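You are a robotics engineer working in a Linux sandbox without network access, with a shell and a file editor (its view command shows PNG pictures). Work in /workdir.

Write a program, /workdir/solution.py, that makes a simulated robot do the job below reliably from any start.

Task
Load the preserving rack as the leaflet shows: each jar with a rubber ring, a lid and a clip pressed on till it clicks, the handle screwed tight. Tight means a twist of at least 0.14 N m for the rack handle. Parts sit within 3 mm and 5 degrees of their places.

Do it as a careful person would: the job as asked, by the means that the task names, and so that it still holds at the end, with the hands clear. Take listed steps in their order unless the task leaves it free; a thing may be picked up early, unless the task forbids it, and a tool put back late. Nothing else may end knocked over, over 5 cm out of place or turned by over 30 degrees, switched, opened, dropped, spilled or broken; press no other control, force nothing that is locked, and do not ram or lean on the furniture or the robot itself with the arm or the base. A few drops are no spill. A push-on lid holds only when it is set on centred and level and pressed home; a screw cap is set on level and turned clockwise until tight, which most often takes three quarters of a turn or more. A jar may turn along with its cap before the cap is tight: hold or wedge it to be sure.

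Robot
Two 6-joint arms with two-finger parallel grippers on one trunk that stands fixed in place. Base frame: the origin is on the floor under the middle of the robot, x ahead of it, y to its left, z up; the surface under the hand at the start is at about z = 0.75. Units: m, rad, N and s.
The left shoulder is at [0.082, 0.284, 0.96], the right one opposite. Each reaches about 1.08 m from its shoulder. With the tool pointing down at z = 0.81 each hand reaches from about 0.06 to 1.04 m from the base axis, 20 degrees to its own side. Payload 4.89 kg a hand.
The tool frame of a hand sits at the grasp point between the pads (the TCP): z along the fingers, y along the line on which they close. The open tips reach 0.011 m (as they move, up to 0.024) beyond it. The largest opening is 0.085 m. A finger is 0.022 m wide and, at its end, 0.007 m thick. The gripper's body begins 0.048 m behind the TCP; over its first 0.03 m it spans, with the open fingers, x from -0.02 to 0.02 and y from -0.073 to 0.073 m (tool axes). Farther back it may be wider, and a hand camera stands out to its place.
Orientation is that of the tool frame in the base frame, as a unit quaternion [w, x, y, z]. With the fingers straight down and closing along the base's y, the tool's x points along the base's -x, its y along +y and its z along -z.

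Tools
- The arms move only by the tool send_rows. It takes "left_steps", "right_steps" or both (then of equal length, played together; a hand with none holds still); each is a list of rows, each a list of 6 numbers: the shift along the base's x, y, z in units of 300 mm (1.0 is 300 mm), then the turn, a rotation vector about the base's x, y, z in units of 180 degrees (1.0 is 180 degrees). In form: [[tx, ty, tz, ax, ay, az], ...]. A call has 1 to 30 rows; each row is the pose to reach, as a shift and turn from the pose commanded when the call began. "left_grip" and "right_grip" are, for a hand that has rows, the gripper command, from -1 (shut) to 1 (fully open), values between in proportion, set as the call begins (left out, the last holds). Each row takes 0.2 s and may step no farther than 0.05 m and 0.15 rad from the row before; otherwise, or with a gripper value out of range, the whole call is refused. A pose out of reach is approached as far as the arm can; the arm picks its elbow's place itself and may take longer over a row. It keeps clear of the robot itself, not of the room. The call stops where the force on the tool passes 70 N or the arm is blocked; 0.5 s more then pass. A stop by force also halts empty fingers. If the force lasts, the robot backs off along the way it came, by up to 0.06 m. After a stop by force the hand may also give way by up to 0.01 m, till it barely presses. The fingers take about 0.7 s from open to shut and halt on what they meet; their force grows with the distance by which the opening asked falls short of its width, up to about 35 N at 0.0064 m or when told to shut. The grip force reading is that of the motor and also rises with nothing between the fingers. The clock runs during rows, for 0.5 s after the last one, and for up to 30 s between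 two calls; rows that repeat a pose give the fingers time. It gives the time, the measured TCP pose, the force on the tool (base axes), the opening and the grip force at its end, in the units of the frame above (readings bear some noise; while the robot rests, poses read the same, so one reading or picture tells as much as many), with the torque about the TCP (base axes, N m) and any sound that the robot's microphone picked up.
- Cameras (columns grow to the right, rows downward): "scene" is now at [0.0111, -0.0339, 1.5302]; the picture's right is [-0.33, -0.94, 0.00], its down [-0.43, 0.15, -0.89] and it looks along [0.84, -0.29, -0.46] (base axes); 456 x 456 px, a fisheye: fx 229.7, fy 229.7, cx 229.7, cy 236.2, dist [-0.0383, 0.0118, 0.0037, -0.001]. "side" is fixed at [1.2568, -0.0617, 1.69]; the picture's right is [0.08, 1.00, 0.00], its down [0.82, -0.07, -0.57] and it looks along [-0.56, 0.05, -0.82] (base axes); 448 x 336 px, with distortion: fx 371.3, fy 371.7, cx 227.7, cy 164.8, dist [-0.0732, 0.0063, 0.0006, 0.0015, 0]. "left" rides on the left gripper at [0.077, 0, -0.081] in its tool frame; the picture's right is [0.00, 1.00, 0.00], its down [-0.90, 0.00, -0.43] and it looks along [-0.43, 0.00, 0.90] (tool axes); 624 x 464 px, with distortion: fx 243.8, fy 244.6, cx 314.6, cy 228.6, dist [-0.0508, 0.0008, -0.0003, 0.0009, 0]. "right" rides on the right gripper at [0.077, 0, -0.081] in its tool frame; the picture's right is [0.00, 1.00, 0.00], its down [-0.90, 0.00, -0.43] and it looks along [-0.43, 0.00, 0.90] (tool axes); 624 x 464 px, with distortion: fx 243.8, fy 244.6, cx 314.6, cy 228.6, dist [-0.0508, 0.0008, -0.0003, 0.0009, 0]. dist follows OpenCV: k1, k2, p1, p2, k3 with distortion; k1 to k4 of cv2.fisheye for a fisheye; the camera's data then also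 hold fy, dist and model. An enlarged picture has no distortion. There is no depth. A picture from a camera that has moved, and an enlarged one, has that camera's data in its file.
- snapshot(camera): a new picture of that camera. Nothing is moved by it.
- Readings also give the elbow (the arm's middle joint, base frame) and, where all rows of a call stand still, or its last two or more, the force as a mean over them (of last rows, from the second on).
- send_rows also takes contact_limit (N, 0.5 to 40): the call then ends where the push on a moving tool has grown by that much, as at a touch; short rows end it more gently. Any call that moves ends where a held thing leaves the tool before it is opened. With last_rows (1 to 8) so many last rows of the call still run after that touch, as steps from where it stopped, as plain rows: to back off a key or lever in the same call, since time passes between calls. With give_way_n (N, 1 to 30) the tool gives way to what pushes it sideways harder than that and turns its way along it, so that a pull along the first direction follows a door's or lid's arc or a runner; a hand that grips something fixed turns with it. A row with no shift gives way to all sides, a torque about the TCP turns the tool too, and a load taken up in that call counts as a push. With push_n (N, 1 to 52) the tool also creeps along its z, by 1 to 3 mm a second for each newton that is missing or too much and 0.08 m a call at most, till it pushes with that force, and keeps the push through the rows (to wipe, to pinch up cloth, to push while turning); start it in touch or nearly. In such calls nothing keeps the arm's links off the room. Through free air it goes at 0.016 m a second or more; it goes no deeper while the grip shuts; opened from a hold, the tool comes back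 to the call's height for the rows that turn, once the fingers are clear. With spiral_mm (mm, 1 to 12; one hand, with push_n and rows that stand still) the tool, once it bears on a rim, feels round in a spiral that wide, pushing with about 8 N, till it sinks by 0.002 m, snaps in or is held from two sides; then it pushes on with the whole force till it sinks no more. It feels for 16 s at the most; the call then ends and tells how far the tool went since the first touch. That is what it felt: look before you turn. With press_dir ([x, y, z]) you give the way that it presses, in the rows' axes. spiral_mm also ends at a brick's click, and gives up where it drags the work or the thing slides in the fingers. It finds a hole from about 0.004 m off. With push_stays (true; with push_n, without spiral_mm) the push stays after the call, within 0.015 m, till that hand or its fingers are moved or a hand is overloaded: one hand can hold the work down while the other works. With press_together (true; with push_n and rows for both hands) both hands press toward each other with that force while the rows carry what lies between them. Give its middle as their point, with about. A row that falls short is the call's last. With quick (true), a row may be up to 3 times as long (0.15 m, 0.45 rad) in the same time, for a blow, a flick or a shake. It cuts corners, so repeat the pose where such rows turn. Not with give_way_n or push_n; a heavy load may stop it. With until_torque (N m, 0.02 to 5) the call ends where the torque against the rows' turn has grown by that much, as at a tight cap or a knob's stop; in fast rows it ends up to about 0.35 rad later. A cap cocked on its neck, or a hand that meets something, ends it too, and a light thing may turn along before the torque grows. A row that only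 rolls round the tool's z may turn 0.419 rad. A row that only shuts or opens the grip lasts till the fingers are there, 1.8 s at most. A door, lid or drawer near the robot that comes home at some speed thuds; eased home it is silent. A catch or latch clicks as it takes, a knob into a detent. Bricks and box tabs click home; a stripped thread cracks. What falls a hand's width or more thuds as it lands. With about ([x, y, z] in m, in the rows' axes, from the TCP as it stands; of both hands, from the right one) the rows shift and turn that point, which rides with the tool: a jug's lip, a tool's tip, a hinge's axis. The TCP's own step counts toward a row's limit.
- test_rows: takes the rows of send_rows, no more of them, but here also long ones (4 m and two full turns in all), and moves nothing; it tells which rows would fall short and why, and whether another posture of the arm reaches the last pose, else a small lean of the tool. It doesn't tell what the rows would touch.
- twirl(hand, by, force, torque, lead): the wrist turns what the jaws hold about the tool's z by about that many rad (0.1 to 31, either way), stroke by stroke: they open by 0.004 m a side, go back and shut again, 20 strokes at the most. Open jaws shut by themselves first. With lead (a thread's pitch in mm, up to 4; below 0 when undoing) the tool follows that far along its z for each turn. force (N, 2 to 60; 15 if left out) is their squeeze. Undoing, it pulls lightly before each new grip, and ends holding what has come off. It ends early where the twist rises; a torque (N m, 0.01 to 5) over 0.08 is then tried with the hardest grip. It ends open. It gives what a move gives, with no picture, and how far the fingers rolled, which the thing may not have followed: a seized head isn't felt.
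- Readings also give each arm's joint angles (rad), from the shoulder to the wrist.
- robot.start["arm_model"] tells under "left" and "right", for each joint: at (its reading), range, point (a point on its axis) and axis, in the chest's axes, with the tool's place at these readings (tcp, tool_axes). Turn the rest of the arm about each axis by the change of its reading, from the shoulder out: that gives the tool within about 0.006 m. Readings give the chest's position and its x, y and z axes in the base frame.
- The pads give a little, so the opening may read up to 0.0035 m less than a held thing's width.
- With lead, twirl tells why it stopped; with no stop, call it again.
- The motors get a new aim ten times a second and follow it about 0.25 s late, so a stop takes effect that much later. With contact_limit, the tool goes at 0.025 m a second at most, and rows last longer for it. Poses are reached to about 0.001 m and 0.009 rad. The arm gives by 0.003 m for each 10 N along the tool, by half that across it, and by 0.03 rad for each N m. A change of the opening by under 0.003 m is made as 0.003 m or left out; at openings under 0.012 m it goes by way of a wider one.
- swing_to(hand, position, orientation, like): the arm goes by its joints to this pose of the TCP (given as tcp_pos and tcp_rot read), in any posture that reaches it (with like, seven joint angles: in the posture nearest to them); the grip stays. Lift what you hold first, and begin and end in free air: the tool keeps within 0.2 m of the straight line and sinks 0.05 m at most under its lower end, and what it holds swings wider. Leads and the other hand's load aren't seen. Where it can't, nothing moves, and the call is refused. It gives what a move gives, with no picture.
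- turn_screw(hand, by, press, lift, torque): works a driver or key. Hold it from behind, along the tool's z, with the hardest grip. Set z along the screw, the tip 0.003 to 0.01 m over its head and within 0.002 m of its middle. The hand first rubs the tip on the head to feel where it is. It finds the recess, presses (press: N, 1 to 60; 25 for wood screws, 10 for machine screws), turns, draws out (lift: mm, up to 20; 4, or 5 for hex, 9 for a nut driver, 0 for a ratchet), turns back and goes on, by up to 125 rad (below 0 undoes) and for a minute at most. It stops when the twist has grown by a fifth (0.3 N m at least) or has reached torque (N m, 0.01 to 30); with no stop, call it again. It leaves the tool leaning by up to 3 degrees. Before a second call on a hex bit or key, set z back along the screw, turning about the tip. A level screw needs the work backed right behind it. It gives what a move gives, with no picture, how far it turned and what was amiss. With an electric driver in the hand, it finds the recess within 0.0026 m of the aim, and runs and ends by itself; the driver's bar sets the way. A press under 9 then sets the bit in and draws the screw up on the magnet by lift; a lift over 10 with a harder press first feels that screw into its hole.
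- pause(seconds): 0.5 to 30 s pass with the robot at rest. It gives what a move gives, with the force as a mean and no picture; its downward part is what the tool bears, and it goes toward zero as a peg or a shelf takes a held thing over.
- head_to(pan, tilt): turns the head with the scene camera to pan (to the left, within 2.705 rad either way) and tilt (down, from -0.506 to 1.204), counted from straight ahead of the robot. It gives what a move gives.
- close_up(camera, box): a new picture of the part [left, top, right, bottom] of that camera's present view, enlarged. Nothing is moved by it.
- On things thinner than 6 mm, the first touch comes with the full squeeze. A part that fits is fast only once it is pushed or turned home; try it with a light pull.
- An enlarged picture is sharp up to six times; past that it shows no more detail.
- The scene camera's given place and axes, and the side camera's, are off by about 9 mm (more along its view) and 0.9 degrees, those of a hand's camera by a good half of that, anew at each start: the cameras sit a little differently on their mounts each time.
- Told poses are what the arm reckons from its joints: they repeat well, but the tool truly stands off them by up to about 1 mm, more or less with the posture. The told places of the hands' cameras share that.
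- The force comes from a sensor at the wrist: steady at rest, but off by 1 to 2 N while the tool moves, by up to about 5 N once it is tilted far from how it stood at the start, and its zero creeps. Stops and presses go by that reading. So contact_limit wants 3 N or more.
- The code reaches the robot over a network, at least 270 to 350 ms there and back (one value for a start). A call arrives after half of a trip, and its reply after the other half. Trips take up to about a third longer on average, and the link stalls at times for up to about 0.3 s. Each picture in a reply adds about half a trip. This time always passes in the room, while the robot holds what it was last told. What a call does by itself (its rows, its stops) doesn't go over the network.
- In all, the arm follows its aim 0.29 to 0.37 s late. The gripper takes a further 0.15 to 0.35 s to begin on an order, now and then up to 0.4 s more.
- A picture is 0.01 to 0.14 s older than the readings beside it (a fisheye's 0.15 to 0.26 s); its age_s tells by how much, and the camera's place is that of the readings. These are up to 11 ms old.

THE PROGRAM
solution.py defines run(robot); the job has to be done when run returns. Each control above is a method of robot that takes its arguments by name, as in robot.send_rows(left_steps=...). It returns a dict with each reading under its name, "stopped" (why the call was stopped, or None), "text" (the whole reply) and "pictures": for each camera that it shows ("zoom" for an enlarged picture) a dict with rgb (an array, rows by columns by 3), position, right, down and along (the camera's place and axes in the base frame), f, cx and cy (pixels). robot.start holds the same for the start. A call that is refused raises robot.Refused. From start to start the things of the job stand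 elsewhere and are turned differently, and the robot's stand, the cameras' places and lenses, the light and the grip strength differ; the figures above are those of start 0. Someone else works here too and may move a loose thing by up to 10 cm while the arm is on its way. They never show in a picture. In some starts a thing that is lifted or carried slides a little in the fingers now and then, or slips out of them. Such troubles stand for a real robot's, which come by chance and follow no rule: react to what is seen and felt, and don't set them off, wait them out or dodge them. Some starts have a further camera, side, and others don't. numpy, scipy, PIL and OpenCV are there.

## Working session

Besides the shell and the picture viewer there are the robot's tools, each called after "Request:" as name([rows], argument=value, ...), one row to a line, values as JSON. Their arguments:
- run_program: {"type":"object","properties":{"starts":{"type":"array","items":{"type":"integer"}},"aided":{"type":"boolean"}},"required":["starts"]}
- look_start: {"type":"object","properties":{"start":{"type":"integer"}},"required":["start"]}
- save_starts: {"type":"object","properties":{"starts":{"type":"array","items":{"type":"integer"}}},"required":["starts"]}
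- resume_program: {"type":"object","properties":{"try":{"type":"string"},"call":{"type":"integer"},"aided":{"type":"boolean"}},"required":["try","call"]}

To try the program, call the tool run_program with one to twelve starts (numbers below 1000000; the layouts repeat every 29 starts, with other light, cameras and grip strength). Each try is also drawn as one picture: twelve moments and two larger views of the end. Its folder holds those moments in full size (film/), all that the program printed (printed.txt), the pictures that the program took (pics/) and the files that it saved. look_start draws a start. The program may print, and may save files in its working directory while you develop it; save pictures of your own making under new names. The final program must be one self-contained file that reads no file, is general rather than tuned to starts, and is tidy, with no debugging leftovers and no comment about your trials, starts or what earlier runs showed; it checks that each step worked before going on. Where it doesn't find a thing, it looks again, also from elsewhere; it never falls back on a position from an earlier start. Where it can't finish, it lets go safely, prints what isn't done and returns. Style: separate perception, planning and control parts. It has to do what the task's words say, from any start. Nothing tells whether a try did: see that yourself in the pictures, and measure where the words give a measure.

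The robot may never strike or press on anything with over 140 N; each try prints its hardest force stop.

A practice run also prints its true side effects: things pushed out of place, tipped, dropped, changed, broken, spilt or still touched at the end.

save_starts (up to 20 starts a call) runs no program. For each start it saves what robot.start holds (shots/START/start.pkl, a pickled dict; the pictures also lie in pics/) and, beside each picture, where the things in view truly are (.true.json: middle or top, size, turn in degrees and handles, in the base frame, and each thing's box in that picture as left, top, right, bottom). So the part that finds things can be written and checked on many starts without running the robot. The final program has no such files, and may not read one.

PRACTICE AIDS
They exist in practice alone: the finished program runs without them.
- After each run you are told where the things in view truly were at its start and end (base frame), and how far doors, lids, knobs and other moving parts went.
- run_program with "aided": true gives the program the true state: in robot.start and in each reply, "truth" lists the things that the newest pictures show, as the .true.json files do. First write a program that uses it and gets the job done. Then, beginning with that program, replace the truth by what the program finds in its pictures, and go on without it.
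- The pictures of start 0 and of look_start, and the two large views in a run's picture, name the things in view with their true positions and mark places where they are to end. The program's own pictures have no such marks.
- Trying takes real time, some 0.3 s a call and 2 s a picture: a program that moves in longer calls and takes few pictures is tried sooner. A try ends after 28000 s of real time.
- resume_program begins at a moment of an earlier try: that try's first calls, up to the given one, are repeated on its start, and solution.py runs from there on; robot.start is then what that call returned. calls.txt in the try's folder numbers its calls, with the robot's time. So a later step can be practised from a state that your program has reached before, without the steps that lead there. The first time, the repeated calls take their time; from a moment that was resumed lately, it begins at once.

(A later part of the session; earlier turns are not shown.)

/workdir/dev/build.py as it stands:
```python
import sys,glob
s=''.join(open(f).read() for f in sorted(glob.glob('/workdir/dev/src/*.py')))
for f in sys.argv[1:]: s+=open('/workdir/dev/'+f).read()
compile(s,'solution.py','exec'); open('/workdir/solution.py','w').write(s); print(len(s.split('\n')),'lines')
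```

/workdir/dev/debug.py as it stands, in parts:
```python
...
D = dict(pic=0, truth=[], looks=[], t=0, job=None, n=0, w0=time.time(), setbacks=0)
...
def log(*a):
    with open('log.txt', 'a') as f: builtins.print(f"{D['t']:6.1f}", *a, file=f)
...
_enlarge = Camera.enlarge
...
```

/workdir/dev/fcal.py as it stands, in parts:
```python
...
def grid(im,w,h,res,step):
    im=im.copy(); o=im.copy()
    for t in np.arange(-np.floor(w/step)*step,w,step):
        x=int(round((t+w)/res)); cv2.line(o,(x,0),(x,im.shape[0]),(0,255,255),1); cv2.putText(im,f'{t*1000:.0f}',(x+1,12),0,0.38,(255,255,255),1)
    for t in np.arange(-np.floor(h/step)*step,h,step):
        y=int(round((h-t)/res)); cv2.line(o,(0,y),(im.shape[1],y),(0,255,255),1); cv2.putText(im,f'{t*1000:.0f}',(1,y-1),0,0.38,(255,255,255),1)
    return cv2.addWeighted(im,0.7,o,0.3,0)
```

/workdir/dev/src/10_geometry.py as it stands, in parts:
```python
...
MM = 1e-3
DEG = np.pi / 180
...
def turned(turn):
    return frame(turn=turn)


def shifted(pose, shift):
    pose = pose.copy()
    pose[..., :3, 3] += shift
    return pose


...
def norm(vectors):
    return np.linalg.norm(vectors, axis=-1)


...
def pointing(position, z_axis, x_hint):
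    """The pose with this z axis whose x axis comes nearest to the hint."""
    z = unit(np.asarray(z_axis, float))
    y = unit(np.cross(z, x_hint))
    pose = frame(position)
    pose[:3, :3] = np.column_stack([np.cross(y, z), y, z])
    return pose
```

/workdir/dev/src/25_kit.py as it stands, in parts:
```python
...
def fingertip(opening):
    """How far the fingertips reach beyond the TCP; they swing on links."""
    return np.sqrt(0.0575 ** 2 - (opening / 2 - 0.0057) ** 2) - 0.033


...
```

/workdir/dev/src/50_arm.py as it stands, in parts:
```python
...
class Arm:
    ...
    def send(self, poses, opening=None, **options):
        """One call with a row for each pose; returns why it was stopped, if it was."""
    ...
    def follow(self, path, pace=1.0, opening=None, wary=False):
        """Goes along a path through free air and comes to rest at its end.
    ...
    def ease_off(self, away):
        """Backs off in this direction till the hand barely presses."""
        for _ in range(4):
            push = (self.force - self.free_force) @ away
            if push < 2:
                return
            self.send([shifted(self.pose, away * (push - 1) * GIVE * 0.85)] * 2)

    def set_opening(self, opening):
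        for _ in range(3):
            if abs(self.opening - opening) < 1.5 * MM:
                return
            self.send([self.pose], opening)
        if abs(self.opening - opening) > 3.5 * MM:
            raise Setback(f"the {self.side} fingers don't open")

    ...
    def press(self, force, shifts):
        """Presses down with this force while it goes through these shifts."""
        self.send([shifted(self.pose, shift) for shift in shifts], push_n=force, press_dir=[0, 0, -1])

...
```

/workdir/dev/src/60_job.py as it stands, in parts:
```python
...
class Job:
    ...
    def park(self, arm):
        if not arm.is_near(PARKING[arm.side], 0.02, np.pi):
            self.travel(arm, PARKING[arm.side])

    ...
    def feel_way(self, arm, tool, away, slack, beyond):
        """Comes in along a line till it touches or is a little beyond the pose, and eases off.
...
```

View /workdir/dev/a.png

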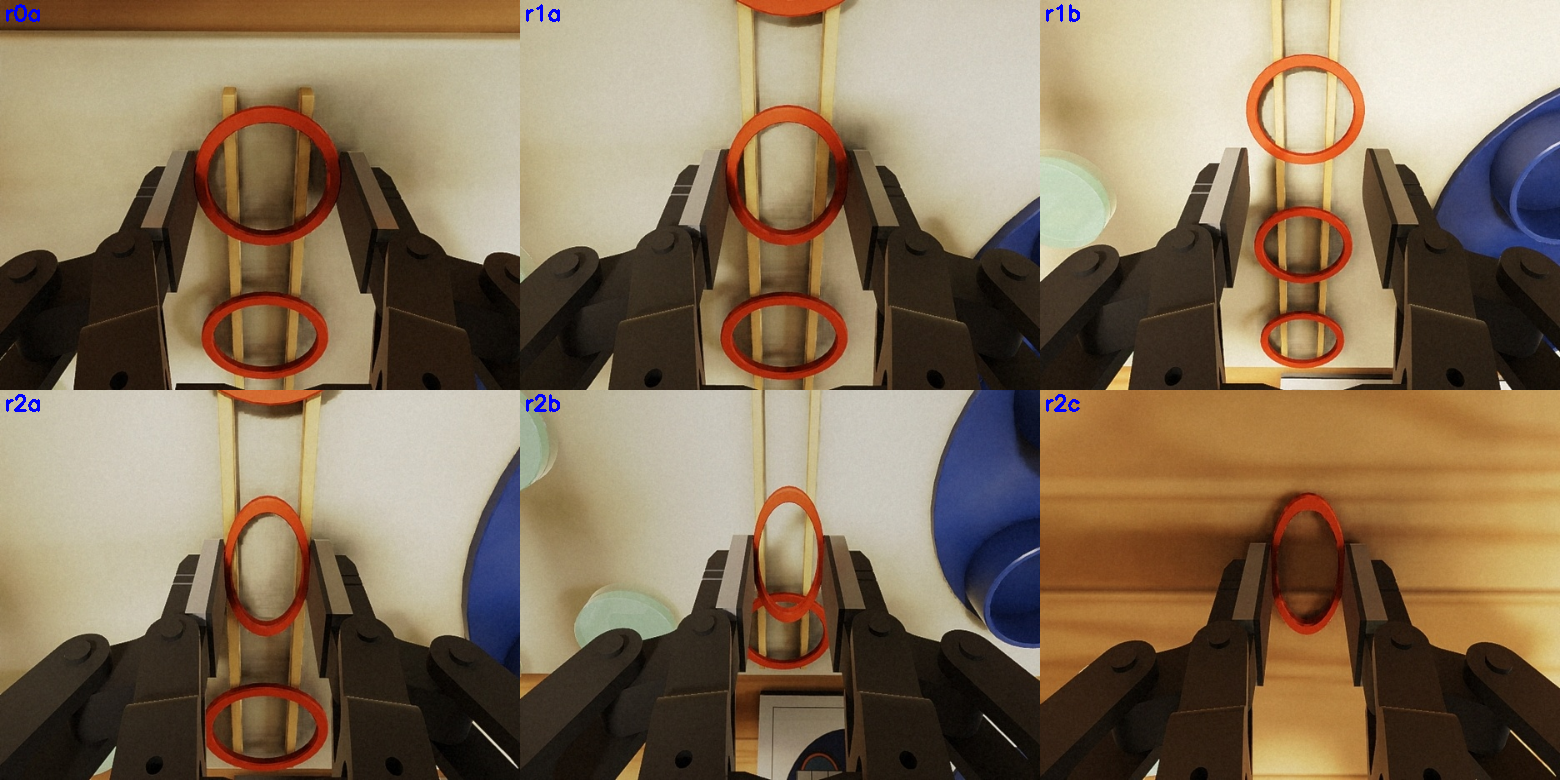

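```bash
cd /workdir/dev; cat > x_ring.py <<'E'

def DEV(job):
    arm=job.arms['right']; job.park(job.arms['left'])
    T0=arm.robot.start['truth']; T0=T0['things'] if isinstance(T0,dict) else T0
    C=min((np.array(t['centre']) for t in T0 if t['name']=='rubber ring'),key=lambda c:c[0])
    others=np.array([t['centre'] for t in T0]); spots=grid([.48,.5],np.arange(-.4,-.09,.02),[.7515]); P=max(spots,key=lambda s:norm(others-s).min())
    def truth(near):
        _enlarge(arm.camera,(110,100,510,400)); c=[t for t in D['truth'] if t['name']=='rubber ring']; t=min(c,key=lambda t:norm(np.array(t['centre'])-near)); return np.array(t['centre']),t['tilt']
    def pose(C,wall,p,r,o,op):
        R=turned(X*r*DEG)@turned(Y*p*DEG)@pointing(0*Z,-Z,-X); low=-np.sign(R[2,0]) if p else 0
        return shifted(R,C+Y*23.2*MM*wall-R[:3,:3]@np.array([low*o*MM,0,fingertip(op)]))
    T=pose(C,1,0,0,0,.015); arm.follow([shifted(T,.12*Z)],1,.015); arm.set_opening(.015); arm.follow([shifted(T,.015*Z)],.6); job.feel_way(arm,T,Z,.01,.005); arm.press(4,np.zeros((4,3)))
    arm.send([arm.pose],0); arm.send([arm.pose]*2); log('first',arm.opening); G=pose(P,1,0,0,0,.015)
    arm.follow([shifted(T,.16*Z),shifted(G,.17*Z),shifted(G,.002*Z)],.7); arm.set_opening(.015); arm.follow([shifted(G,.03*Z)],.6)
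    V=[(1,0,0,0,0),(1,2,0,0,0),(1,3.5,0,0,0),(1,5,0,0,0),(1,5,0,4,0),(1,5,0,0,6),(1,0,4,0,0),(1,0,-4,0,0),(1,0,9,0,0),(1,0,-9,0,0),(1,20,0,9,0),(1,35,0,10,0),
       (0,0,0,0,0),(0,5,0,0,0),(0,5,0,7,0),(0,10,0,0,0),(0,10,0,7,0),(0,20,0,8,0),(0,35,0,10,0),(0,5,2,7,0),(0,0,4,0,0)]
    for wall,p,r,o,shut in V:
        try:
            op=.015 if wall and p<15 else .02 if wall else .062
            C,tt=truth(P); T=pose(C,wall,p,r,o,op); arm.follow([shifted(T,.03*Z)],1,op); arm.set_opening(op); arm.follow([shifted(T,.008*Z)],.6)
            arm.send([shifted(T,k*MM*Z) for k in(6,4,2,1,0,-1,-2,-3)],contact_limit=4); arm.ease_off(Z); arm.press(4,np.zeros((4,3)))
            arm.send([arm.pose],shut*MM); arm.send([arm.pose]*2); w,f=arm.opening,arm.force; A=arm.pose
            arm.send([shifted(A,np.array(k)*MM) for k in((0,0,5),(0,0,10),(0,0,20),(20,0,20),(-20,0,20),(20,0,20),(0,20,20),(0,-20,20),(0,0,20),(0,0,20))]); c,t2=truth(P)
            log('TRIAL',(wall,p,r,o,shut),'UP' if c[2]>.76 else 'no',round(w*1e3,1),round(arm.opening*1e3,1),f,'z',c[2],'tt',tt,t2)
            arm.follow([shifted(A,.005*Z)],.5); arm.set_opening(max(op,.03) if wall else .07); arm.follow([shifted(arm.pose,.035*Z)],.6)
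        except Setback as e: log('TRIAL',(wall,p,r,o,shut),e)
E
python3 build.py debug.py x_ring.py
```

```text
2295 lines
```

Request:
run_program(starts=[31,42], aided=true)

```text
start 31: the program ran to its end; ended at 411 s after 261 calls; force stops 0; side effects: none; picture: runs/024_start31/film.png
truly, at the start (base frame, m): plum jar middle [0.674, -0.215, 0.804], turned -178.0 degrees; rubber ring middle [0.675, -0.3, 0.77], turned -90.0 degrees; glass lid middle [0.536, -0.154, 0.756], turned -9.0 degrees; plum jar middle [0.753, 0.085, 0.804], turned 18.0 degrees; rubber ring middle [0.755, -0.3, 0.77], turned -90.0 degrees; glass lid middle [0.755, -0.385, 0.768], turned -90.0 degrees; plum jar middle [0.835, 0.035, 0.804], turned -90.0 degrees; rubber ring middle [0.835, -0.3, 0.77], turned -90.0 degrees; glass lid middle [0.794, -0.465, 0.768], turned 102.0 degrees; plum jar middle [0.915, 0.035, 0.804], turned -90.0 degrees; rubber ring middle [0.915, -0.3, 0.77], turned -90.0 degrees; glass lid middle [0.95, -0.414, 0.768], turned 173.0 degrees; spring clip middle [0.616, -0.02, 0.765], turned 74.0 degrees; spring clip middle [0.883, 0.215, 0.767], turned 160.0 degrees; spring clip middle [0.797, 0.209, 0.767], turned 106.0 degrees; spring clip middle [0.921, 0.117, 0.769], turned -33.0 degrees
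truly, at the end (base frame, m): plum jar middle [0.659, -0.176, 0.804], turned -180.0 degrees; rubber ring middle [0.629, -0.286, 0.767], turned -163.0 degrees; glass lid middle [0.536, -0.154, 0.756], turned -9.0 degrees; plum jar middle [0.746, 0.097, 0.804], turned 16.0 degrees; rubber ring middle [0.737, -0.288, 0.77], turned -92.0 degrees; glass lid middle [0.734, -0.373, 0.768], turned -92.0 degrees; plum jar middle [0.826, 0.044, 0.804], turned -92.0 degrees; rubber ring middle [0.817, -0.291, 0.77], turned -92.0 degrees; glass lid middle [0.77, -0.455, 0.768], turned 100.0 degrees; plum jar middle [0.906, 0.042, 0.804], turned -92.0 degrees; rubber ring middle [0.897, -0.293, 0.77], turned -92.0 degrees; glass lid middle [0.928, -0.408, 0.768], turned 172.0 degrees; spring clip middle [0.593, -0.019, 0.757], turned 84.0 degrees; spring clip middle [0.887, 0.226, 0.763], turned 151.0 degrees; spring clip middle [0.793, 0.22, 0.767], turned 118.0 degrees; spring clip middle [0.914, 0.124, 0.769], turned -35.0 degrees
missing ['jar 1', 'jar 2', 'jar 3', 'jar 4', 'ring 1', 'ring 2', 'ring 3', 'ring 4', 'lid 1', 'lid 2', 'lid 3', 'lid 4', 'clip 1', 'clip 2', 'clip 3', 'clip 4', 'handle'] cpu 2 wall 629 pics 42 calls 261

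start 42: the program ran to its end; ended at 445 s after 262 calls; force stops 4, the hardest at 70 N; side effects: none; picture: runs/024_start42/film.png
truly, at the start (base frame, m): plum jar middle [0.581, -0.038, 0.792], turned -51.0 degrees; rubber ring middle [0.675, -0.25, 0.77], turned -90.0 degrees; glass lid middle [0.649, -0.323, 0.768], turned -163.0 degrees; plum jar middle [0.755, 0.085, 0.804], turned -90.0 degrees; rubber ring middle [0.755, -0.25, 0.77], turned -90.0 degrees; glass lid middle [0.793, -0.337, 0.768], turned 45.0 degrees; plum jar middle [0.835, 0.085, 0.804], turned -90.0 degrees; rubber ring middle [0.835, -0.25, 0.77], turned -90.0 degrees; glass lid middle [0.802, -0.426, 0.767], turned 162.0 degrees; plum jar middle [0.915, 0.085, 0.804], turned -90.0 degrees; rubber ring middle [0.915, -0.25, 0.77], turned -90.0 degrees; glass lid middle [0.918, -0.359, 0.768], turned 98.0 degrees; spring clip middle [0.591, -0.137, 0.757], turned -112.0 degrees; spring clip middle [0.926, 0.243, 0.769], turned 2.0 degrees; spring clip middle [0.786, 0.188, 0.769], turned 51.0 degrees; spring clip middle [0.845, 0.241, 0.769], turned -80.0 degrees
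truly, at the end (base frame, m): plum jar middle [0.581, -0.038, 0.792], turned -51.0 degrees; rubber ring middle [0.5, -0.357, 0.751], turned -44.0 degrees; glass lid middle [0.649, -0.323, 0.768], turned -163.0 degrees; plum jar middle [0.755, 0.085, 0.804], turned -90.0 degrees; rubber ring middle [0.755, -0.25, 0.77], turned -90.0 degrees; glass lid middle [0.793, -0.337, 0.768], turned 45.0 degrees; plum jar middle [0.835, 0.085, 0.804], turned -90.0 degrees; rubber ring middle [0.835, -0.25, 0.77], turned -90.0 degrees; glass lid middle [0.802, -0.426, 0.767], turned 162.0 degrees; plum jar middle [0.915, 0.085, 0.804], turned -90.0 degrees; rubber ring middle [0.915, -0.25, 0.77], turned -90.0 degrees; glass lid middle [0.918, -0.359, 0.768], turned 98.0 degrees; spring clip middle [0.591, -0.137, 0.757], turned -112.0 degrees; spring clip middle [0.926, 0.243, 0.769], turned 2.0 degrees; spring clip middle [0.786, 0.188, 0.769], turned 51.0 degrees; spring clip middle [0.845, 0.241, 0.769], turned -80.0 degrees
missing ['jar 1', 'jar 2', 'jar 3', 'jar 4', 'ring 1', 'ring 2', 'ring 3', 'ring 4', 'lid 1', 'lid 2', 'lid 3', 'lid 4', 'clip 1', 'clip 2', 'clip 3', 'clip 4', 'handle'] cpu 2 wall 453 pics 42 calls 262
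```

```bash
cd /workdir; ls runs | tail -20; grep TRIAL runs/024_start42/log.txt; echo; grep TRIAL runs/024_start31/log.txt; cat dev/x_ring.py
```

```text
016_start38
016_start39
016_start40
016_start41
016_start42
016_start43
017_start0
018_start35
019_start37
020_start35
021_start37
022_start30
022_start31
022_start35
022_start39
022_start42
022_start43
023_start42
024_start31
024_start42
  37.3 TRIAL (1, 0, 0, 0, 0) UP 6.7 6.7 [-0.3  1.   5.1] z 0.77 tt 0 0
  57.5 TRIAL (1, 2, 0, 0, 0) UP 6.7 6.7 [-0.5  1.   5.7] z 0.771 tt 0 2
  75.6 TRIAL (1, 3.5, 0, 0, 0) no 0.0 0.0 [-1.2  1.  10.9] z 0.751 tt 0 0
  93.8 TRIAL (1, 5, 0, 0, 0) no 0.0 0.0 [-0.5  0.8 10.6] z 0.751 tt 0 0
 112.2 TRIAL (1, 5, 0, 4, 0) no 0.0 0.0 [-2.5  0.4  9.8] z 0.751 tt 0 0
 133.4 TRIAL (1, 5, 0, 0, 6) no 6.0 6.0 [ 0.2 -0.9  6.1] z 0.751 tt 0 0
 151.9 TRIAL (1, 0, 4, 0, 0) no 0.0 0.0 [-1.2  0.   3.4] z 0.751 tt 0 0
 169.9 TRIAL (1, 0, -4, 0, 0) no 0.0 0.0 [-2.2  1.1 10.8] z 0.751 tt 0 0
 189.5 TRIAL (1, 0, 9, 0, 0) no 0.0 0.0 [-2.   0.1  6.1] z 0.751 tt 0 0
 209.2 TRIAL (1, 0, -9, 0, 0) no 0.0 0.0 [-0.6  0.3  7. ] z 0.751 tt 0 0
 229.9 TRIAL (1, 20, 0, 9, 0) UP 4.5 4.5 [-0.8  1.4  4.9] z 0.77 tt 0 0
 250.1 TRIAL (1, 35, 0, 10, 0) UP 4.5 4.0 [ 1.7 -0.3  4.1] z 0.768 tt 0 5
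 272.1 TRIAL (0, 0, 0, 0, 0) UP 24.0 24.0 [-1.6  1.3 17.7] z 0.765 tt 0 0
 292.7 TRIAL (0, 5, 0, 0, 0) no 0.0 0.0 [-2.7 -0.3  5.8] z 0.751 tt 0 0
 313.4 TRIAL (0, 5, 0, 7, 0) no 0.0 0.0 [ 0.  -0.2 -0.4] z 0.751 tt 0 0
 333.3 TRIAL (0, 10, 0, 0, 0) no 0.0 0.0 [ 0.3  0.1 -0.6] z 0.751 tt 0 0
 354.7 TRIAL (0, 10, 0, 7, 0) no 0.0 0.0 [ 0.3  0.2 -0.7] z 0.751 tt 0 0
 375.7 TRIAL (0, 20, 0, 8, 0) UP 24.0 24.0 [ 0.9  4.  18.8] z 0.765 tt 0 0
 396.6 TRIAL (0, 35, 0, 10, 0) no 0.0 0.0 [ 0.2  0.4 -1.6] z 0.751 tt 0 0
 418.2 TRIAL (0, 5, 2, 7, 0) no 0.0 0.0 [-2.2 -5.3 15.4] z 0.751 tt 0 0
 439.0 TRIAL (0, 0, 4, 0, 0) no 0.0 0.0 [0.2 0.1 1. ] z 0.751 tt 0 0

  33.5 TRIAL (1, 0, 0, 0, 0) UP 0.0 0.0 [-0.1 -0.1 -0.1] z 0.77 tt 0 0
  51.1 TRIAL (1, 2, 0, 0, 0) UP 0.0 0.0 [ 0.2 -0.1  0.1] z 0.77 tt 0 0
  68.6 TRIAL (1, 3.5, 0, 0, 0) UP 0.0 0.0 [ 0.4  0.1 -0.1] z 0.77 tt 0 0
  87.0 TRIAL (1, 5, 0, 0, 0) UP 0.0 0.0 [ 0.3 -0.1 -0.1] z 0.77 tt 0 0
 105.0 TRIAL (1, 5, 0, 4, 0) UP 0.0 0.0 [0.5 0.  0.1] z 0.77 tt 0 0
 123.2 TRIAL (1, 5, 0, 0, 6) UP 6.0 6.0 [0.5 0.2 0.1] z 0.77 tt 0 0
 141.4 TRIAL (1, 0, 4, 0, 0) UP 7.2 7.2 [-0.5  0.2  1.1] z 0.791 tt 0 2
 158.8 TRIAL (1, 0, -4, 0, 0) UP 0.0 0.0 [ 0.6  0.3 -0.2] z 0.77 tt 0 0
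 177.5 TRIAL (1, 0, 9, 0, 0) UP 7.2 7.2 [-0.1  0.   0.2] z 0.79 tt 0 0
 195.0 TRIAL (1, 0, -9, 0, 0) UP 0.0 0.0 [0.6 0.  0.3] z 0.77 tt 0 0
 214.1 TRIAL (1, 20, 0, 9, 0) UP 4.8 4.8 [0.2 0.1 0.1] z 0.792 tt 0 4
 232.8 TRIAL (1, 35, 0, 10, 0) UP 3.9 3.9 [0.3 0.7 0.6] z 0.791 tt 0 1
 252.2 TRIAL (0, 0, 0, 0, 0) UP 27.9 24.0 [-3.4 -9.5 15. ] z 0.779 tt 0 0
 272.7 TRIAL (0, 5, 0, 0, 0) UP 28.5 24.0 [-0.5 13.2 15.3] z 0.776 tt 0 0
 275.7 TRIAL (0, 5, 0, 0, 0) the right arm was stopped on its way
 289.6 TRIAL (0, 5, 0, 7, 0) UP 31.2 30.9 [  0.2 -14.6  13.1] z 0.789 tt 9 90
 309.0 TRIAL (0, 10, 0, 0, 0) UP 3.3 3.3 [0.1 0.  0.2] z 0.809 tt 90 90
 327.8 TRIAL (0, 10, 0, 7, 0) UP 3.6 3.6 [0.1 0.3 0. ] z 0.809 tt 90 91
 347.0 TRIAL (0, 20, 0, 8, 0) UP 2.7 2.7 [0.  0.2 0.3] z 0.809 tt 90 90
 366.6 TRIAL (0, 35, 0, 10, 0) UP 2.7 3.3 [0.  0.5 0.8] z 0.789 tt 90 88
 387.2 TRIAL (0, 5, 2, 7, 0) UP 3.3 3.3 [ 0.   0.  -0.2] z 0.808 tt 90 89
 406.0 TRIAL (0, 0, 4, 0, 0) UP 3.3 3.3 [ 0.8 -0.8 -0.2] z 0.809 tt 90 86

def DEV(job):
    arm=job.arms['right']; job.park(job.arms['left'])
    T0=arm.robot.start['truth']; T0=T0['things'] if isinstance(T0,dict) else T0
    C=min((np.array(t['centre']) for t in T0 if t['name']=='rubber ring'),key=lambda c:c[0])
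    others=np.array([t['centre'] for t in T0]); spots=grid([.48,.5],np.arange(-.4,-.09,.02),[.7515]); P=max(spots,key=lambda s:norm(others-s).min())
    def truth(near):
        _enlarge(arm.camera,(110,100,510,400)); c=[t for t in D['truth'] if t['name']=='rubber ring']; t=min(c,key=lambda t:norm(np.array(t['centre'])-near)); return np.array(t['centre']),t['tilt']
    def pose(C,wall,p,r,o,op):
        R=turned(X*r*DEG)@turned(Y*p*DEG)@pointing(0*Z,-Z,-X); low=-np.sign(R[2,0]) if p else 0
        return shifted(R,C+Y*23.2*MM*wall-R[:3,:3]@np.array([low*o*MM,0,fingertip(op)]))
    T=pose(C,1,0,0,0,.015); arm.follow([shifted(T,.12*Z)],1,.015); arm.set_opening(.015); arm.follow([shifted(T,.015*Z)],.6); job.feel_way(arm,T,Z,.01,.005); arm.press(4,np.zeros((4,3)))
    arm.send([arm.pose],0); arm.send([arm.pose]*2); log('first',arm.opening); G=pose(P,1,0,0,0,.015)
    arm.follow([shifted(T,.16*Z),shifted(G,.17*Z),shifted(G,.002*Z)],.7); arm.set_opening(.015); arm.follow([shifted(G,.03*Z)],.6)
    V=[(1,0,0,0,0),(1,2,0,0,0),(1,3.5,0,0,0),(1,5,0,0,0),(1,5,0,4,0),(1,5,0,0,6),(1,0,4,0,0),(1,0,-4,0,0),(1,0,9,0,0),(1,0,-9,0,0),(1,20,0,9,0),(1,35,0,10,0),
       (0,0,0,0,0),(0,5,0,0,0),(0,5,0,7,0),(0,10,0,0,0),(0,10,0,7,0),(0,20,0,8,0),(0,35,0,10,0),(0,5,2,7,0),(0,0,4,0,0)]
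    for wall,p,r,o,shut in V:
        try:
            op=.015 if wall and p<15 else .02 if wall else .062
            C,tt=truth(P); T=pose(C,wall,p,r,o,op); arm.follow([shifted(T,.03*Z)],1,op); arm.set_opening(op); arm.follow([shifted(T,.008*Z)],.6)
            arm.send([shifted(T,k*MM*Z) for k in(6,4,2,1,0,-1,-2,-3)],contact_limit=4); arm.ease_off(Z); arm.press(4,np.zeros((4,3)))
            arm.send([arm.pose],shut*MM); arm.send([arm.pose]*2); w,f=arm.opening,arm.force; A=arm.pose
            arm.send([shifted(A,np.array(k)*MM) for k in((0,0,5),(0,0,10),(0,0,20),(20,0,20),(-20,0,20),(20,0,20),(0,20,20),(0,-20,20),(0,0,20),(0,0,20))]); c,t2=truth(P)
            log('TRIAL',(wall,p,r,o,shut),'UP' if c[2]>.76 else 'no',round(w*1e3,1),round(arm.opening*1e3,1),f,'z',c[2],'tt',tt,t2)
            arm.follow([shifted(A,.005*Z)],.5); arm.set_opening(max(op,.03) if wall else .07); arm.follow([shifted(arm.pose,.035*Z)],.6)
        except Setback as e: log('TRIAL',(wall,p,r,o,shut),e)
```

```bash
cd /workdir/dev; wc -l src/*.py; cat src/10_geometry.py src/25_kit.py src/42_grips.py
```

```text
    97 src/10_geometry.py
   107 src/20_shapes.py
   176 src/25_kit.py
   226 src/30_view.py
   275 src/32_locate.py
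   294 src/34_scene.py
    77 src/40_kinematics.py
    91 src/42_grips.py
   175 src/44_planner.py
   103 src/46_routes.py
   195 src/50_arm.py
   360 src/60_job.py
  2176 total
"""Loads the preserving rack: four jars, each with ring, lid and clip, then the handle.

Parts of this file: geometry, perception, planning, control and the task itself.
Units are metres, radians and newtons; a pose is a 4 x 4 matrix in the base frame.
"""
import contextlib
import copy
import functools
import itertools
from dataclasses import dataclass, field, replace

import cv2
import numpy as np
from scipy.sparse.csgraph import dijkstra
from scipy.spatial import KDTree
from scipy.spatial.transform import Rotation

# ======================================================================================
# Geometry
# ======================================================================================
MM = 1e-3
DEG = np.pi / 180
X, Y, Z = np.eye(3)


def frame(position=(0, 0, 0), turn=(0, 0, 0)):
    """The pose with this position and rotation vector."""
    pose = np.eye(4)
    pose[:3, :3] = cv2.Rodrigues(np.asarray(turn, float))[0]
    pose[:3, 3] = position
    return pose


def turned(turn):
    return frame(turn=turn)


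def shifted(pose, shift):
    pose = pose.copy()
    pose[..., :3, 3] += shift
    return pose


def inverse(pose):
    return np.linalg.inv(pose)


def carry(pose, points):
    """Points given in the pose's own axes, in the base frame (for one pose or many)."""
    return points @ np.swapaxes(pose[..., :3, :3], -1, -2) + pose[..., None, :3, 3]


def difference(start, end):
    """Shift and rotation vector, in base axes, that lead from one pose to the other."""
    turn = Rotation.from_matrix(end[:3, :3] @ start[:3, :3].T).as_rotvec()
    return end[:3, 3] - start[:3, 3], turn


def nudged(pose, shift, turn):
    """The pose shifted, and turned about its own origin, in base axes."""
    result = shifted(pose, shift)
    result[:3, :3] = turned(turn)[:3, :3] @ pose[:3, :3]
    return result


def between(start, end, share):
    shift, turn = difference(start, end)
    return nudged(start, share * shift, share * turn)


def norm(vectors):
    return np.linalg.norm(vectors, axis=-1)


def unit(vectors):
    return vectors / (norm(vectors)[..., None] + 1e-12)


def dot(a, b):
    return np.sum(a * b, axis=-1)


def angle(a, b):
    return np.arccos(np.clip(dot(unit(a), unit(b)), -1, 1))


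def grid(*axes):
    return np.stack(np.meshgrid(*axes, indexing="ij"), -1).reshape(-1, len(axes))


def pointing(position, z_axis, x_hint):
    """The pose with this z axis whose x axis comes nearest to the hint."""
    z = unit(np.asarray(z_axis, float))
    y = unit(np.cross(z, x_hint))
    pose = frame(position)
    pose[:3, :3] = np.column_stack([np.cross(y, z), y, z])
    return pose


# ======================================================================================
# What the parts and the hand look like
# ======================================================================================
ANY_COLOUR = np.eye(3) * 0.65
LIGHT_AND_BLUE = np.array([[0.3, 0.5, 0.2], [-1, 0, 1]])
HUE = np.array([[-1.5, 1.5, 0], [0, -0.7, 0.7]])
RED_ON_GREEN = np.array([[0.6, -0.6, 0]])


@dataclass(eq=False)
class Look:
    """The edges that a camera sees of a thing, as edge samples in the thing's axes."""
    edges: np.ndarray = field(default_factory=lambda: np.zeros((0, 6)))
    opaque: Solids = Solids()       # what hides some of them
    near: tuple = ()                # radius and height (mm) of rims that show toward the eye
    far: tuple = ()                 # and of those that show away from it
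    walls: tuple = ()               # radius and height (mm) of both ends of round walls

    def seen_from(self, eye):
        bearing, distance = np.arctan2(eye[1], eye[0]), norm(eye[:2])
        edges = [self.edges]
        for sign, circles in ((1, self.near), (-1, self.far)):
            for radius, height in np.reshape(circles, (-1, 2)) * MM:
                rim = circle(radius, height)
                edges.append(rim[sign * dot(rim[:, :2], eye[:2] - rim[:, :2]) > 0])
        for radius, low, top_radius, high in np.reshape(self.walls, (-1, 4)) * MM:
            if distance > 1.2 * radius:
                for turn in bearing + np.arccos(radius / distance) * np.array([-1, 1]):
                    out = np.array([np.cos(turn), np.sin(turn), 0])
                    edges.append(segment(radius * out + low * Z, top_radius * out + high * Z))
        edges = np.concatenate(edges)
        end_on = np.abs(dot(edges[:, 3:], unit(eye - edges[:, :3]))) > 0.97
        return edges[~end_on & ~self.opaque.hide(edges[:, :3], eye)]


@dataclass(eq=False)
class Kind:
    """A sort of thing. Its z axis is up when it is in its place."""
    name: str
    solids: Solids                  # what a hand can run into
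    looks: tuple                    # how it looks from above and, if that differs, from the side
    contrast: np.ndarray            # the colour differences in which its edges show
    round: bool = True

    def __post_init__(self):
        self.points = self.solids.surface(6 * MM)
        self.radius = norm(self.points).max()


@dataclass(eq=False)
class Thing:
    kind: Kind
    pose: np.ndarray
    score: float = 0.0              # how well the picture bore it out, up to 1

    @property
    def position(self):
        return self.pose[:3, 3]

    @property
    def tilt(self):
        return angle(self.pose[:3, 2], Z)

    @property
    def solids(self):
        return self.kind.solids.at(self.pose)


def rims(*circles, count=72):
    return np.concatenate([circle(radius * MM, z * MM, count) for radius, z in circles])


def cylinders(*sizes):
    return union(cylinder(*np.multiply(size, MM)) for size in sizes)


def boxes(*sizes):
    return union(box(*np.multiply(size, MM)) for size in sizes)


def lines(*ends):
    return np.concatenate([segment(*np.multiply(pair, MM)) for pair in ends])


def make_clip():
    """A steel U with flared legs; the bridge runs along x and carries a loop to hold."""
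    outside = [(0, 20.4), (11, 20.4), (11, 7.2), (30.1, 7.2), (30.1, -15), (32, -20.2)]
    inside = [(0, 5.6), (28.6, 5.6), (28.6, -15)]
    loop = [(0, 18.8), (9, 18.8), (9, 7.2)]
    ends = []
    for side in (-1, 1):
        for path, y in itertools.product((outside, inside, loop), (-7, 7)):
            ends += [[(side * x, y, z) for x, z in pair] for pair in zip(path, path[1:])]
        ends += [[(side * x, y, z) for y in (-7, 7)] for x, z in outside[1::2]]
    width = (-7, 7)
    legs = boxes(((28.6, 30.1), width, (-20.4, 7)), ((-30.1, -28.6), width, (-20.4, 7)),
                 ((-30.1, 30.1), width, (5.6, 7.2)))
    sheets = boxes(((9, 11), width, (7, 20.4)), ((-11, -9), width, (7, 20.4)),
                   ((-11, 11), width, (18.8, 20.4)))
    look = Look(lines(*ends), (legs + sheets).grown(-0.1 * MM))
    return Kind("clip", legs + boxes(((-11, 11), width, (7, 20.4))), (look,), ANY_COLOUR, False)


def make_rack():
    """A round plate with four wells; the origin is in the middle of the plate's top."""
    well = rims((28.2, 20.2), (30.8, 20.2))
    edges = [carry_edges(frame(place), well) for place in WELLS]
    edges += [rims((100, 0), count=180), rims((10.1, 6.3))]
    cups = union(cylinders((30.8, 0, 20.2, 28.2)).at(frame(place)) for place in WELLS)
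    look = Look(np.concatenate(edges), cups.grown(-0.2 * MM))
    return Kind("rack", cylinders((10, 0, 6), (3, 0, 20)) + cups, (look,), ANY_COLOUR, False)


def make_board():
    """The origin is on its top, where the middle of the rack stands at first."""
    corners = grid(*BOARD_SIDES, [0])[[0, 1, 3, 2, 0]]
    edges = np.concatenate([segment(*pair, 5 * MM) for pair in zip(corners, corners[1:])])
    return Kind("board", box(*BOARD_SIDES, (-1 * MM, 0)), (Look(edges),), ANY_COLOUR, False)


def make_open_fingers():
    """The edges of the wide open fingers that the hand's own camera sees, in tool axes."""
    half = np.array([
        [(11.41, 43.77, -24.92), (11.41, 43.83, 5)], [(11.41, 48.78, -24.92), (11.41, 48.84, 5)],
        [(11.41, 44.63, -26.92), (11.41, 48.04, -26.92)], [(-5, 42.2, 10.16), (5, 42.2, 10.16)],
        [(-10.11, 42.14, -20), (-10.11, 42.2, 5)], [(11, 44.33, 7.59), (11, 48.04, 7.59)],
        [(10.66, 6, -48.82), (10.66, 14.32, -48.82)],
        [(10.16, 15.32, -48.82), (4.66, 16.67, -48.82)]]) * MM
    edges = [segment(*pair, 0.7 * MM) for pair in np.r_[half, half * (1, -1, 1)]]
    pivot = frame(CAMERA_MOUNT[:3, 3])
    datum = pivot @ frame((0.78 * MM, 0, -0.24 * MM), -0.3 * DEG * Y) @ inverse(pivot)
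    look = Look(carry_edges(datum, np.concatenate(edges)))
    return Kind("fingers", boxes(((-11, 11), (-49, 49), (-49, 11))), (look,), ANY_COLOUR, False)


CAMERA_MOUNT = pointing((0.077, 0, -0.0814), (-np.sin(25.5 * DEG), 0, np.cos(25.5 * DEG)), Y)
BOARD_SIDES = np.array([(-0.2, 0.13), (-0.339, 0.339)])
WELLS = grid((1, -1), (1, -1), (0,)) * 46.1 * MM
PLUMS = cylinders((24, -37, 17), (17, 17, 36.8))
JAR = Kind("jar", cylinders((27, -42, 33), (21.5, 33, 42)), (
    Look(np.r_[rims((17.55, 37.2), (17.8, 42), count=120), rims((27, 33), (21.5, 40))], PLUMS,
         near=((27, 26.5), (25, 25), (27.1, -39)), walls=((27, -39, 27, 17),)),
    Look(rims((24.4, -37.7), (17.55, 37.2), (20, 42), (27, 33)), PLUMS, walls=(
        (24.6, -37, 24.6, 16), (24.6, 16, 17.6, 26), (17.6, 26, 17.6, 37), (27, -39, 27, 17),
        (27, 27, 27, 33), (21.5, 33, 21.5, 40)))), LIGHT_AND_BLUE)
RING = Kind("ring", cylinders((27, -1.5, 1.5, 22.2)), (
    Look(near=((27, -1), (22.2, 1)), far=((27, 1), (22.2, -1))),), RED_ON_GREEN)
LID = Kind("lid", cylinders((27, -6.5, 6.5)), (
    Look(near=((27, 2.5),), far=((27, 6.5),)),), HUE)
HANDLE = Kind("handle", cylinders((14, -12, 15), (5, -100, -12), (8, -119.6, -99.6)), (
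    Look(np.r_[rims((14, 11), (10, 15), (14, -12)), rims((8, -99.6), (8, -119.6), count=48)],
         cylinders((13.8, -11.8, 11), (4.9, -99, -12), (7.9, -119.5, -99.7)),
         walls=((14, -12, 14, 11), (5, -99, 5, -12), (8, -119, 8, -100))),), ANY_COLOUR)
CLIP, RACK, BOARD, OPEN_FINGERS = make_clip(), make_rack(), make_board(), make_open_fingers()
PARTS = JAR, HANDLE, RING, LID, CLIP


def fingertip(opening):
    """How far the fingertips reach beyond the TCP; they swing on links."""
    return np.sqrt(0.0575 ** 2 - (opening / 2 - 0.0057) ** 2) - 0.033


def gripper_solids(opening):
    """The fingers and the palm at this opening, in tool axes."""
    pad, tip = opening / 2 / MM, fingertip(opening) / MM
    finger = [((-11, 11), (pad, pad + 7), (tip - 12, tip)),
              ((-11, 11), (pad, pad + 13), (tip - 40, tip - 12)),
              ((-18, 18), (pad, pad + 28), (tip - 62, tip - 40))]
    mirrored = [(x, (-y[1], -y[0]), z) for x, y, z in finger]
    return boxes(*finger, *mirrored, ((-20, 20), (-66, 66), (-95, -48)))


WRIST_AND_CAMERA = cylinders((40, -200, -90)) + boxes(((38, 98), (-18, 18), (-125, -82)),
                                                      ((-55, -31), (-17, 17), (-121, -82)))


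@dataclass(eq=False)
class Grip:
    """A way to hold a thing."""
    pose: np.ndarray                # of the tool, in the thing's axes
    width: float                    # between the pads
    opening: float                  # of the fingers as they come and go
    firm: bool                      # fit to put the thing in its place with
    cost: float


def grips(spot, closing, toward, depth, width, pitches, play=6, firm=False, cost=0.0):
    """Grips on one spot of a thing, in its axes and in mm, with the camera on either side.

    The fingers point `toward` the spot, tipped by each pitch about the closing line,
    and the leading corner of the pads goes `depth` past it. They open by `play` a side."""
    result = []
    for pitch, side in itertools.product(np.multiply(pitches, DEG), (1, -1)):
        z = turned(closing * pitch)[:3, :3] @ toward
        bite = (depth - 11 * abs(np.sin(pitch))) / np.cos(pitch) * MM
        tcp = np.multiply(spot, MM) + z * (bite - fingertip(width * MM))
        result.append(Grip(pointing(tcp, z, side * np.cross(closing, z)), width * MM,
                           (width + 2 * play) * MM, firm, cost))
    return result


def clip_grips():
    """From above by the loop; for a lying clip also by the legs, or across loop and bridge."""
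    result = grips((0, 0, 13.8), X, -Z, 5.4, 22, (0, 8, 14, 20, 26), firm=True)
    for pitch, height in ((-45, 11.5), (-30, 18.2), (-15, 20), (0, 20), (20, 23)):
        result += grips((0, 0, height), X, Y, 5.5, 22, [pitch], play=5)
    for pitch, height in ((-45, -7), (-30, -5), (0, -3), (25, -2)):
        result += grips((0, 0, height), X, Y, 5.5, 60.2, [pitch], play=5.5, cost=0.3)
    return result + grips((0, 0, 13), Z, Y, 5.5, 14.8, (0, 20, -20, 35, -35, 50, -50),
                          play=4, cost=0.3)


def ring_grips():
    """By its wall; if that can't be got at, right across, which squashes it for the while."""
    return (grips((23.2, 0, 0), X, -Z, 1.5, 6.8, [0], play=4.1, firm=True)
            + grips((23.2, 0, 0), X, -Z, 3, 6.8, (25, -25, 45, -45), play=4.1, cost=2)
            + grips((0, 0, 0), X, -Z, 5, 26, (0, 25, 50), play=20, cost=4)
            + grips((0, 0, 0), X, Y, 7, 26, (0, 20, -20), play=20, cost=4))


GRIPS = {
    JAR: (grips((0, 0, 18), X, -Z, 14, 54, (0, 8, 16, 24), play=7, firm=True)
          + grips((0, 0, 5), X, -Z, 16, 54, (45, 60), play=8)
          + grips((0, 0, 0), X, Y, 12, 54, (0, 20, -20), play=8)),
    RING: ring_grips(),
    LID: (grips((0, 0, 0), X, -Z, 4, 54, [0], firm=True)
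          + grips((0, 3, 0), X, -Z, 4, 54, (7, 14, 21), firm=True)
          + grips((0, 6, 0), X, -Z, 4, 54, (30, 40))
          + grips((0, 0, 0), X, -Z, 6, 54, [55], cost=1)
          + grips((0, 0, 0), X, Y, 7, 54, (0, 20, -20), cost=1)),
    CLIP: clip_grips(),
    HANDLE: (grips((0, 0, 0), X, -Z, 10, 28, [0], play=7, firm=True)
             + grips((0, 0, -4), X, -Z, 11, 28, (30, 45, 60), play=7)
             + grips((0, 0, 0), X, Y, 11, 28, (0, 20, -20), play=7))}
# Round the shoulder of a jar, to centre what lies on it.
SQUEEZES = grips((0, 0, 33), X, -Z, 8, 54, (0, 8, 16, 24), play=15)

# How far a thing, or the fingers round it, must travel straight; and how high it waits above.
ENTRY = {JAR: 30 * MM, RING: 3 * MM, LID: 10 * MM, CLIP: 20 * MM, HANDLE: 8 * MM}
HOVER = {JAR: 35 * MM, RING: 19 * MM, LID: 26 * MM, CLIP: 38 * MM, HANDLE: 22 * MM}
# How far above its seat a part is when it first bears: the fingers round a ring meet the neck,
# and the handle stops where its thread begins.
BEARING = {RING: 9 * MM, HANDLE: 5.5 * MM}
# The leans, in degrees, with which a part may be brought to a seat that is hard to reach.
LEANS = {JAR: (1, 2), RING: range(2, 21, 2), LID: (1.5, 3), CLIP: (1.5, 3), HANDLE: (1, 2, 3)}
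# How far above its seat a part may come to a stop and still count as set down.
SLACK = {JAR: 8 * MM, RING: 9 * MM, LID: 3.5 * MM, CLIP: 6 * MM, HANDLE: 3.5 * MM}
# The pitch of the spiral in which a part that has met a rim feels for the way in.
SPIRAL = {JAR: 1.5 * MM, LID: 1.0 * MM, HANDLE: 0.6 * MM}
STANDOFF = 0.08


def spins(kind, step=15):
    """The turns about its own axis that leave a thing the same."""
    return np.array([turned(Z * turn * DEG) for turn in range(0, 360, step if kind.round else 180)])


@functools.cache
def hand_points(width, opening):
    """Points on the hand, in tool axes, with the fingers both at this width and this opening."""
    points = [WRIST_AND_CAMERA.surface(16 * MM)]
    for fingers in (gripper_solids(width), gripper_solids(opening)):
        fine, coarse = fingers.surface(3.5 * MM), fingers.surface(10 * MM)
        points += [fine[fine[:, 2] > fine[:, 2].max() - 13 * MM], coarse]
    return np.concatenate(points)
```

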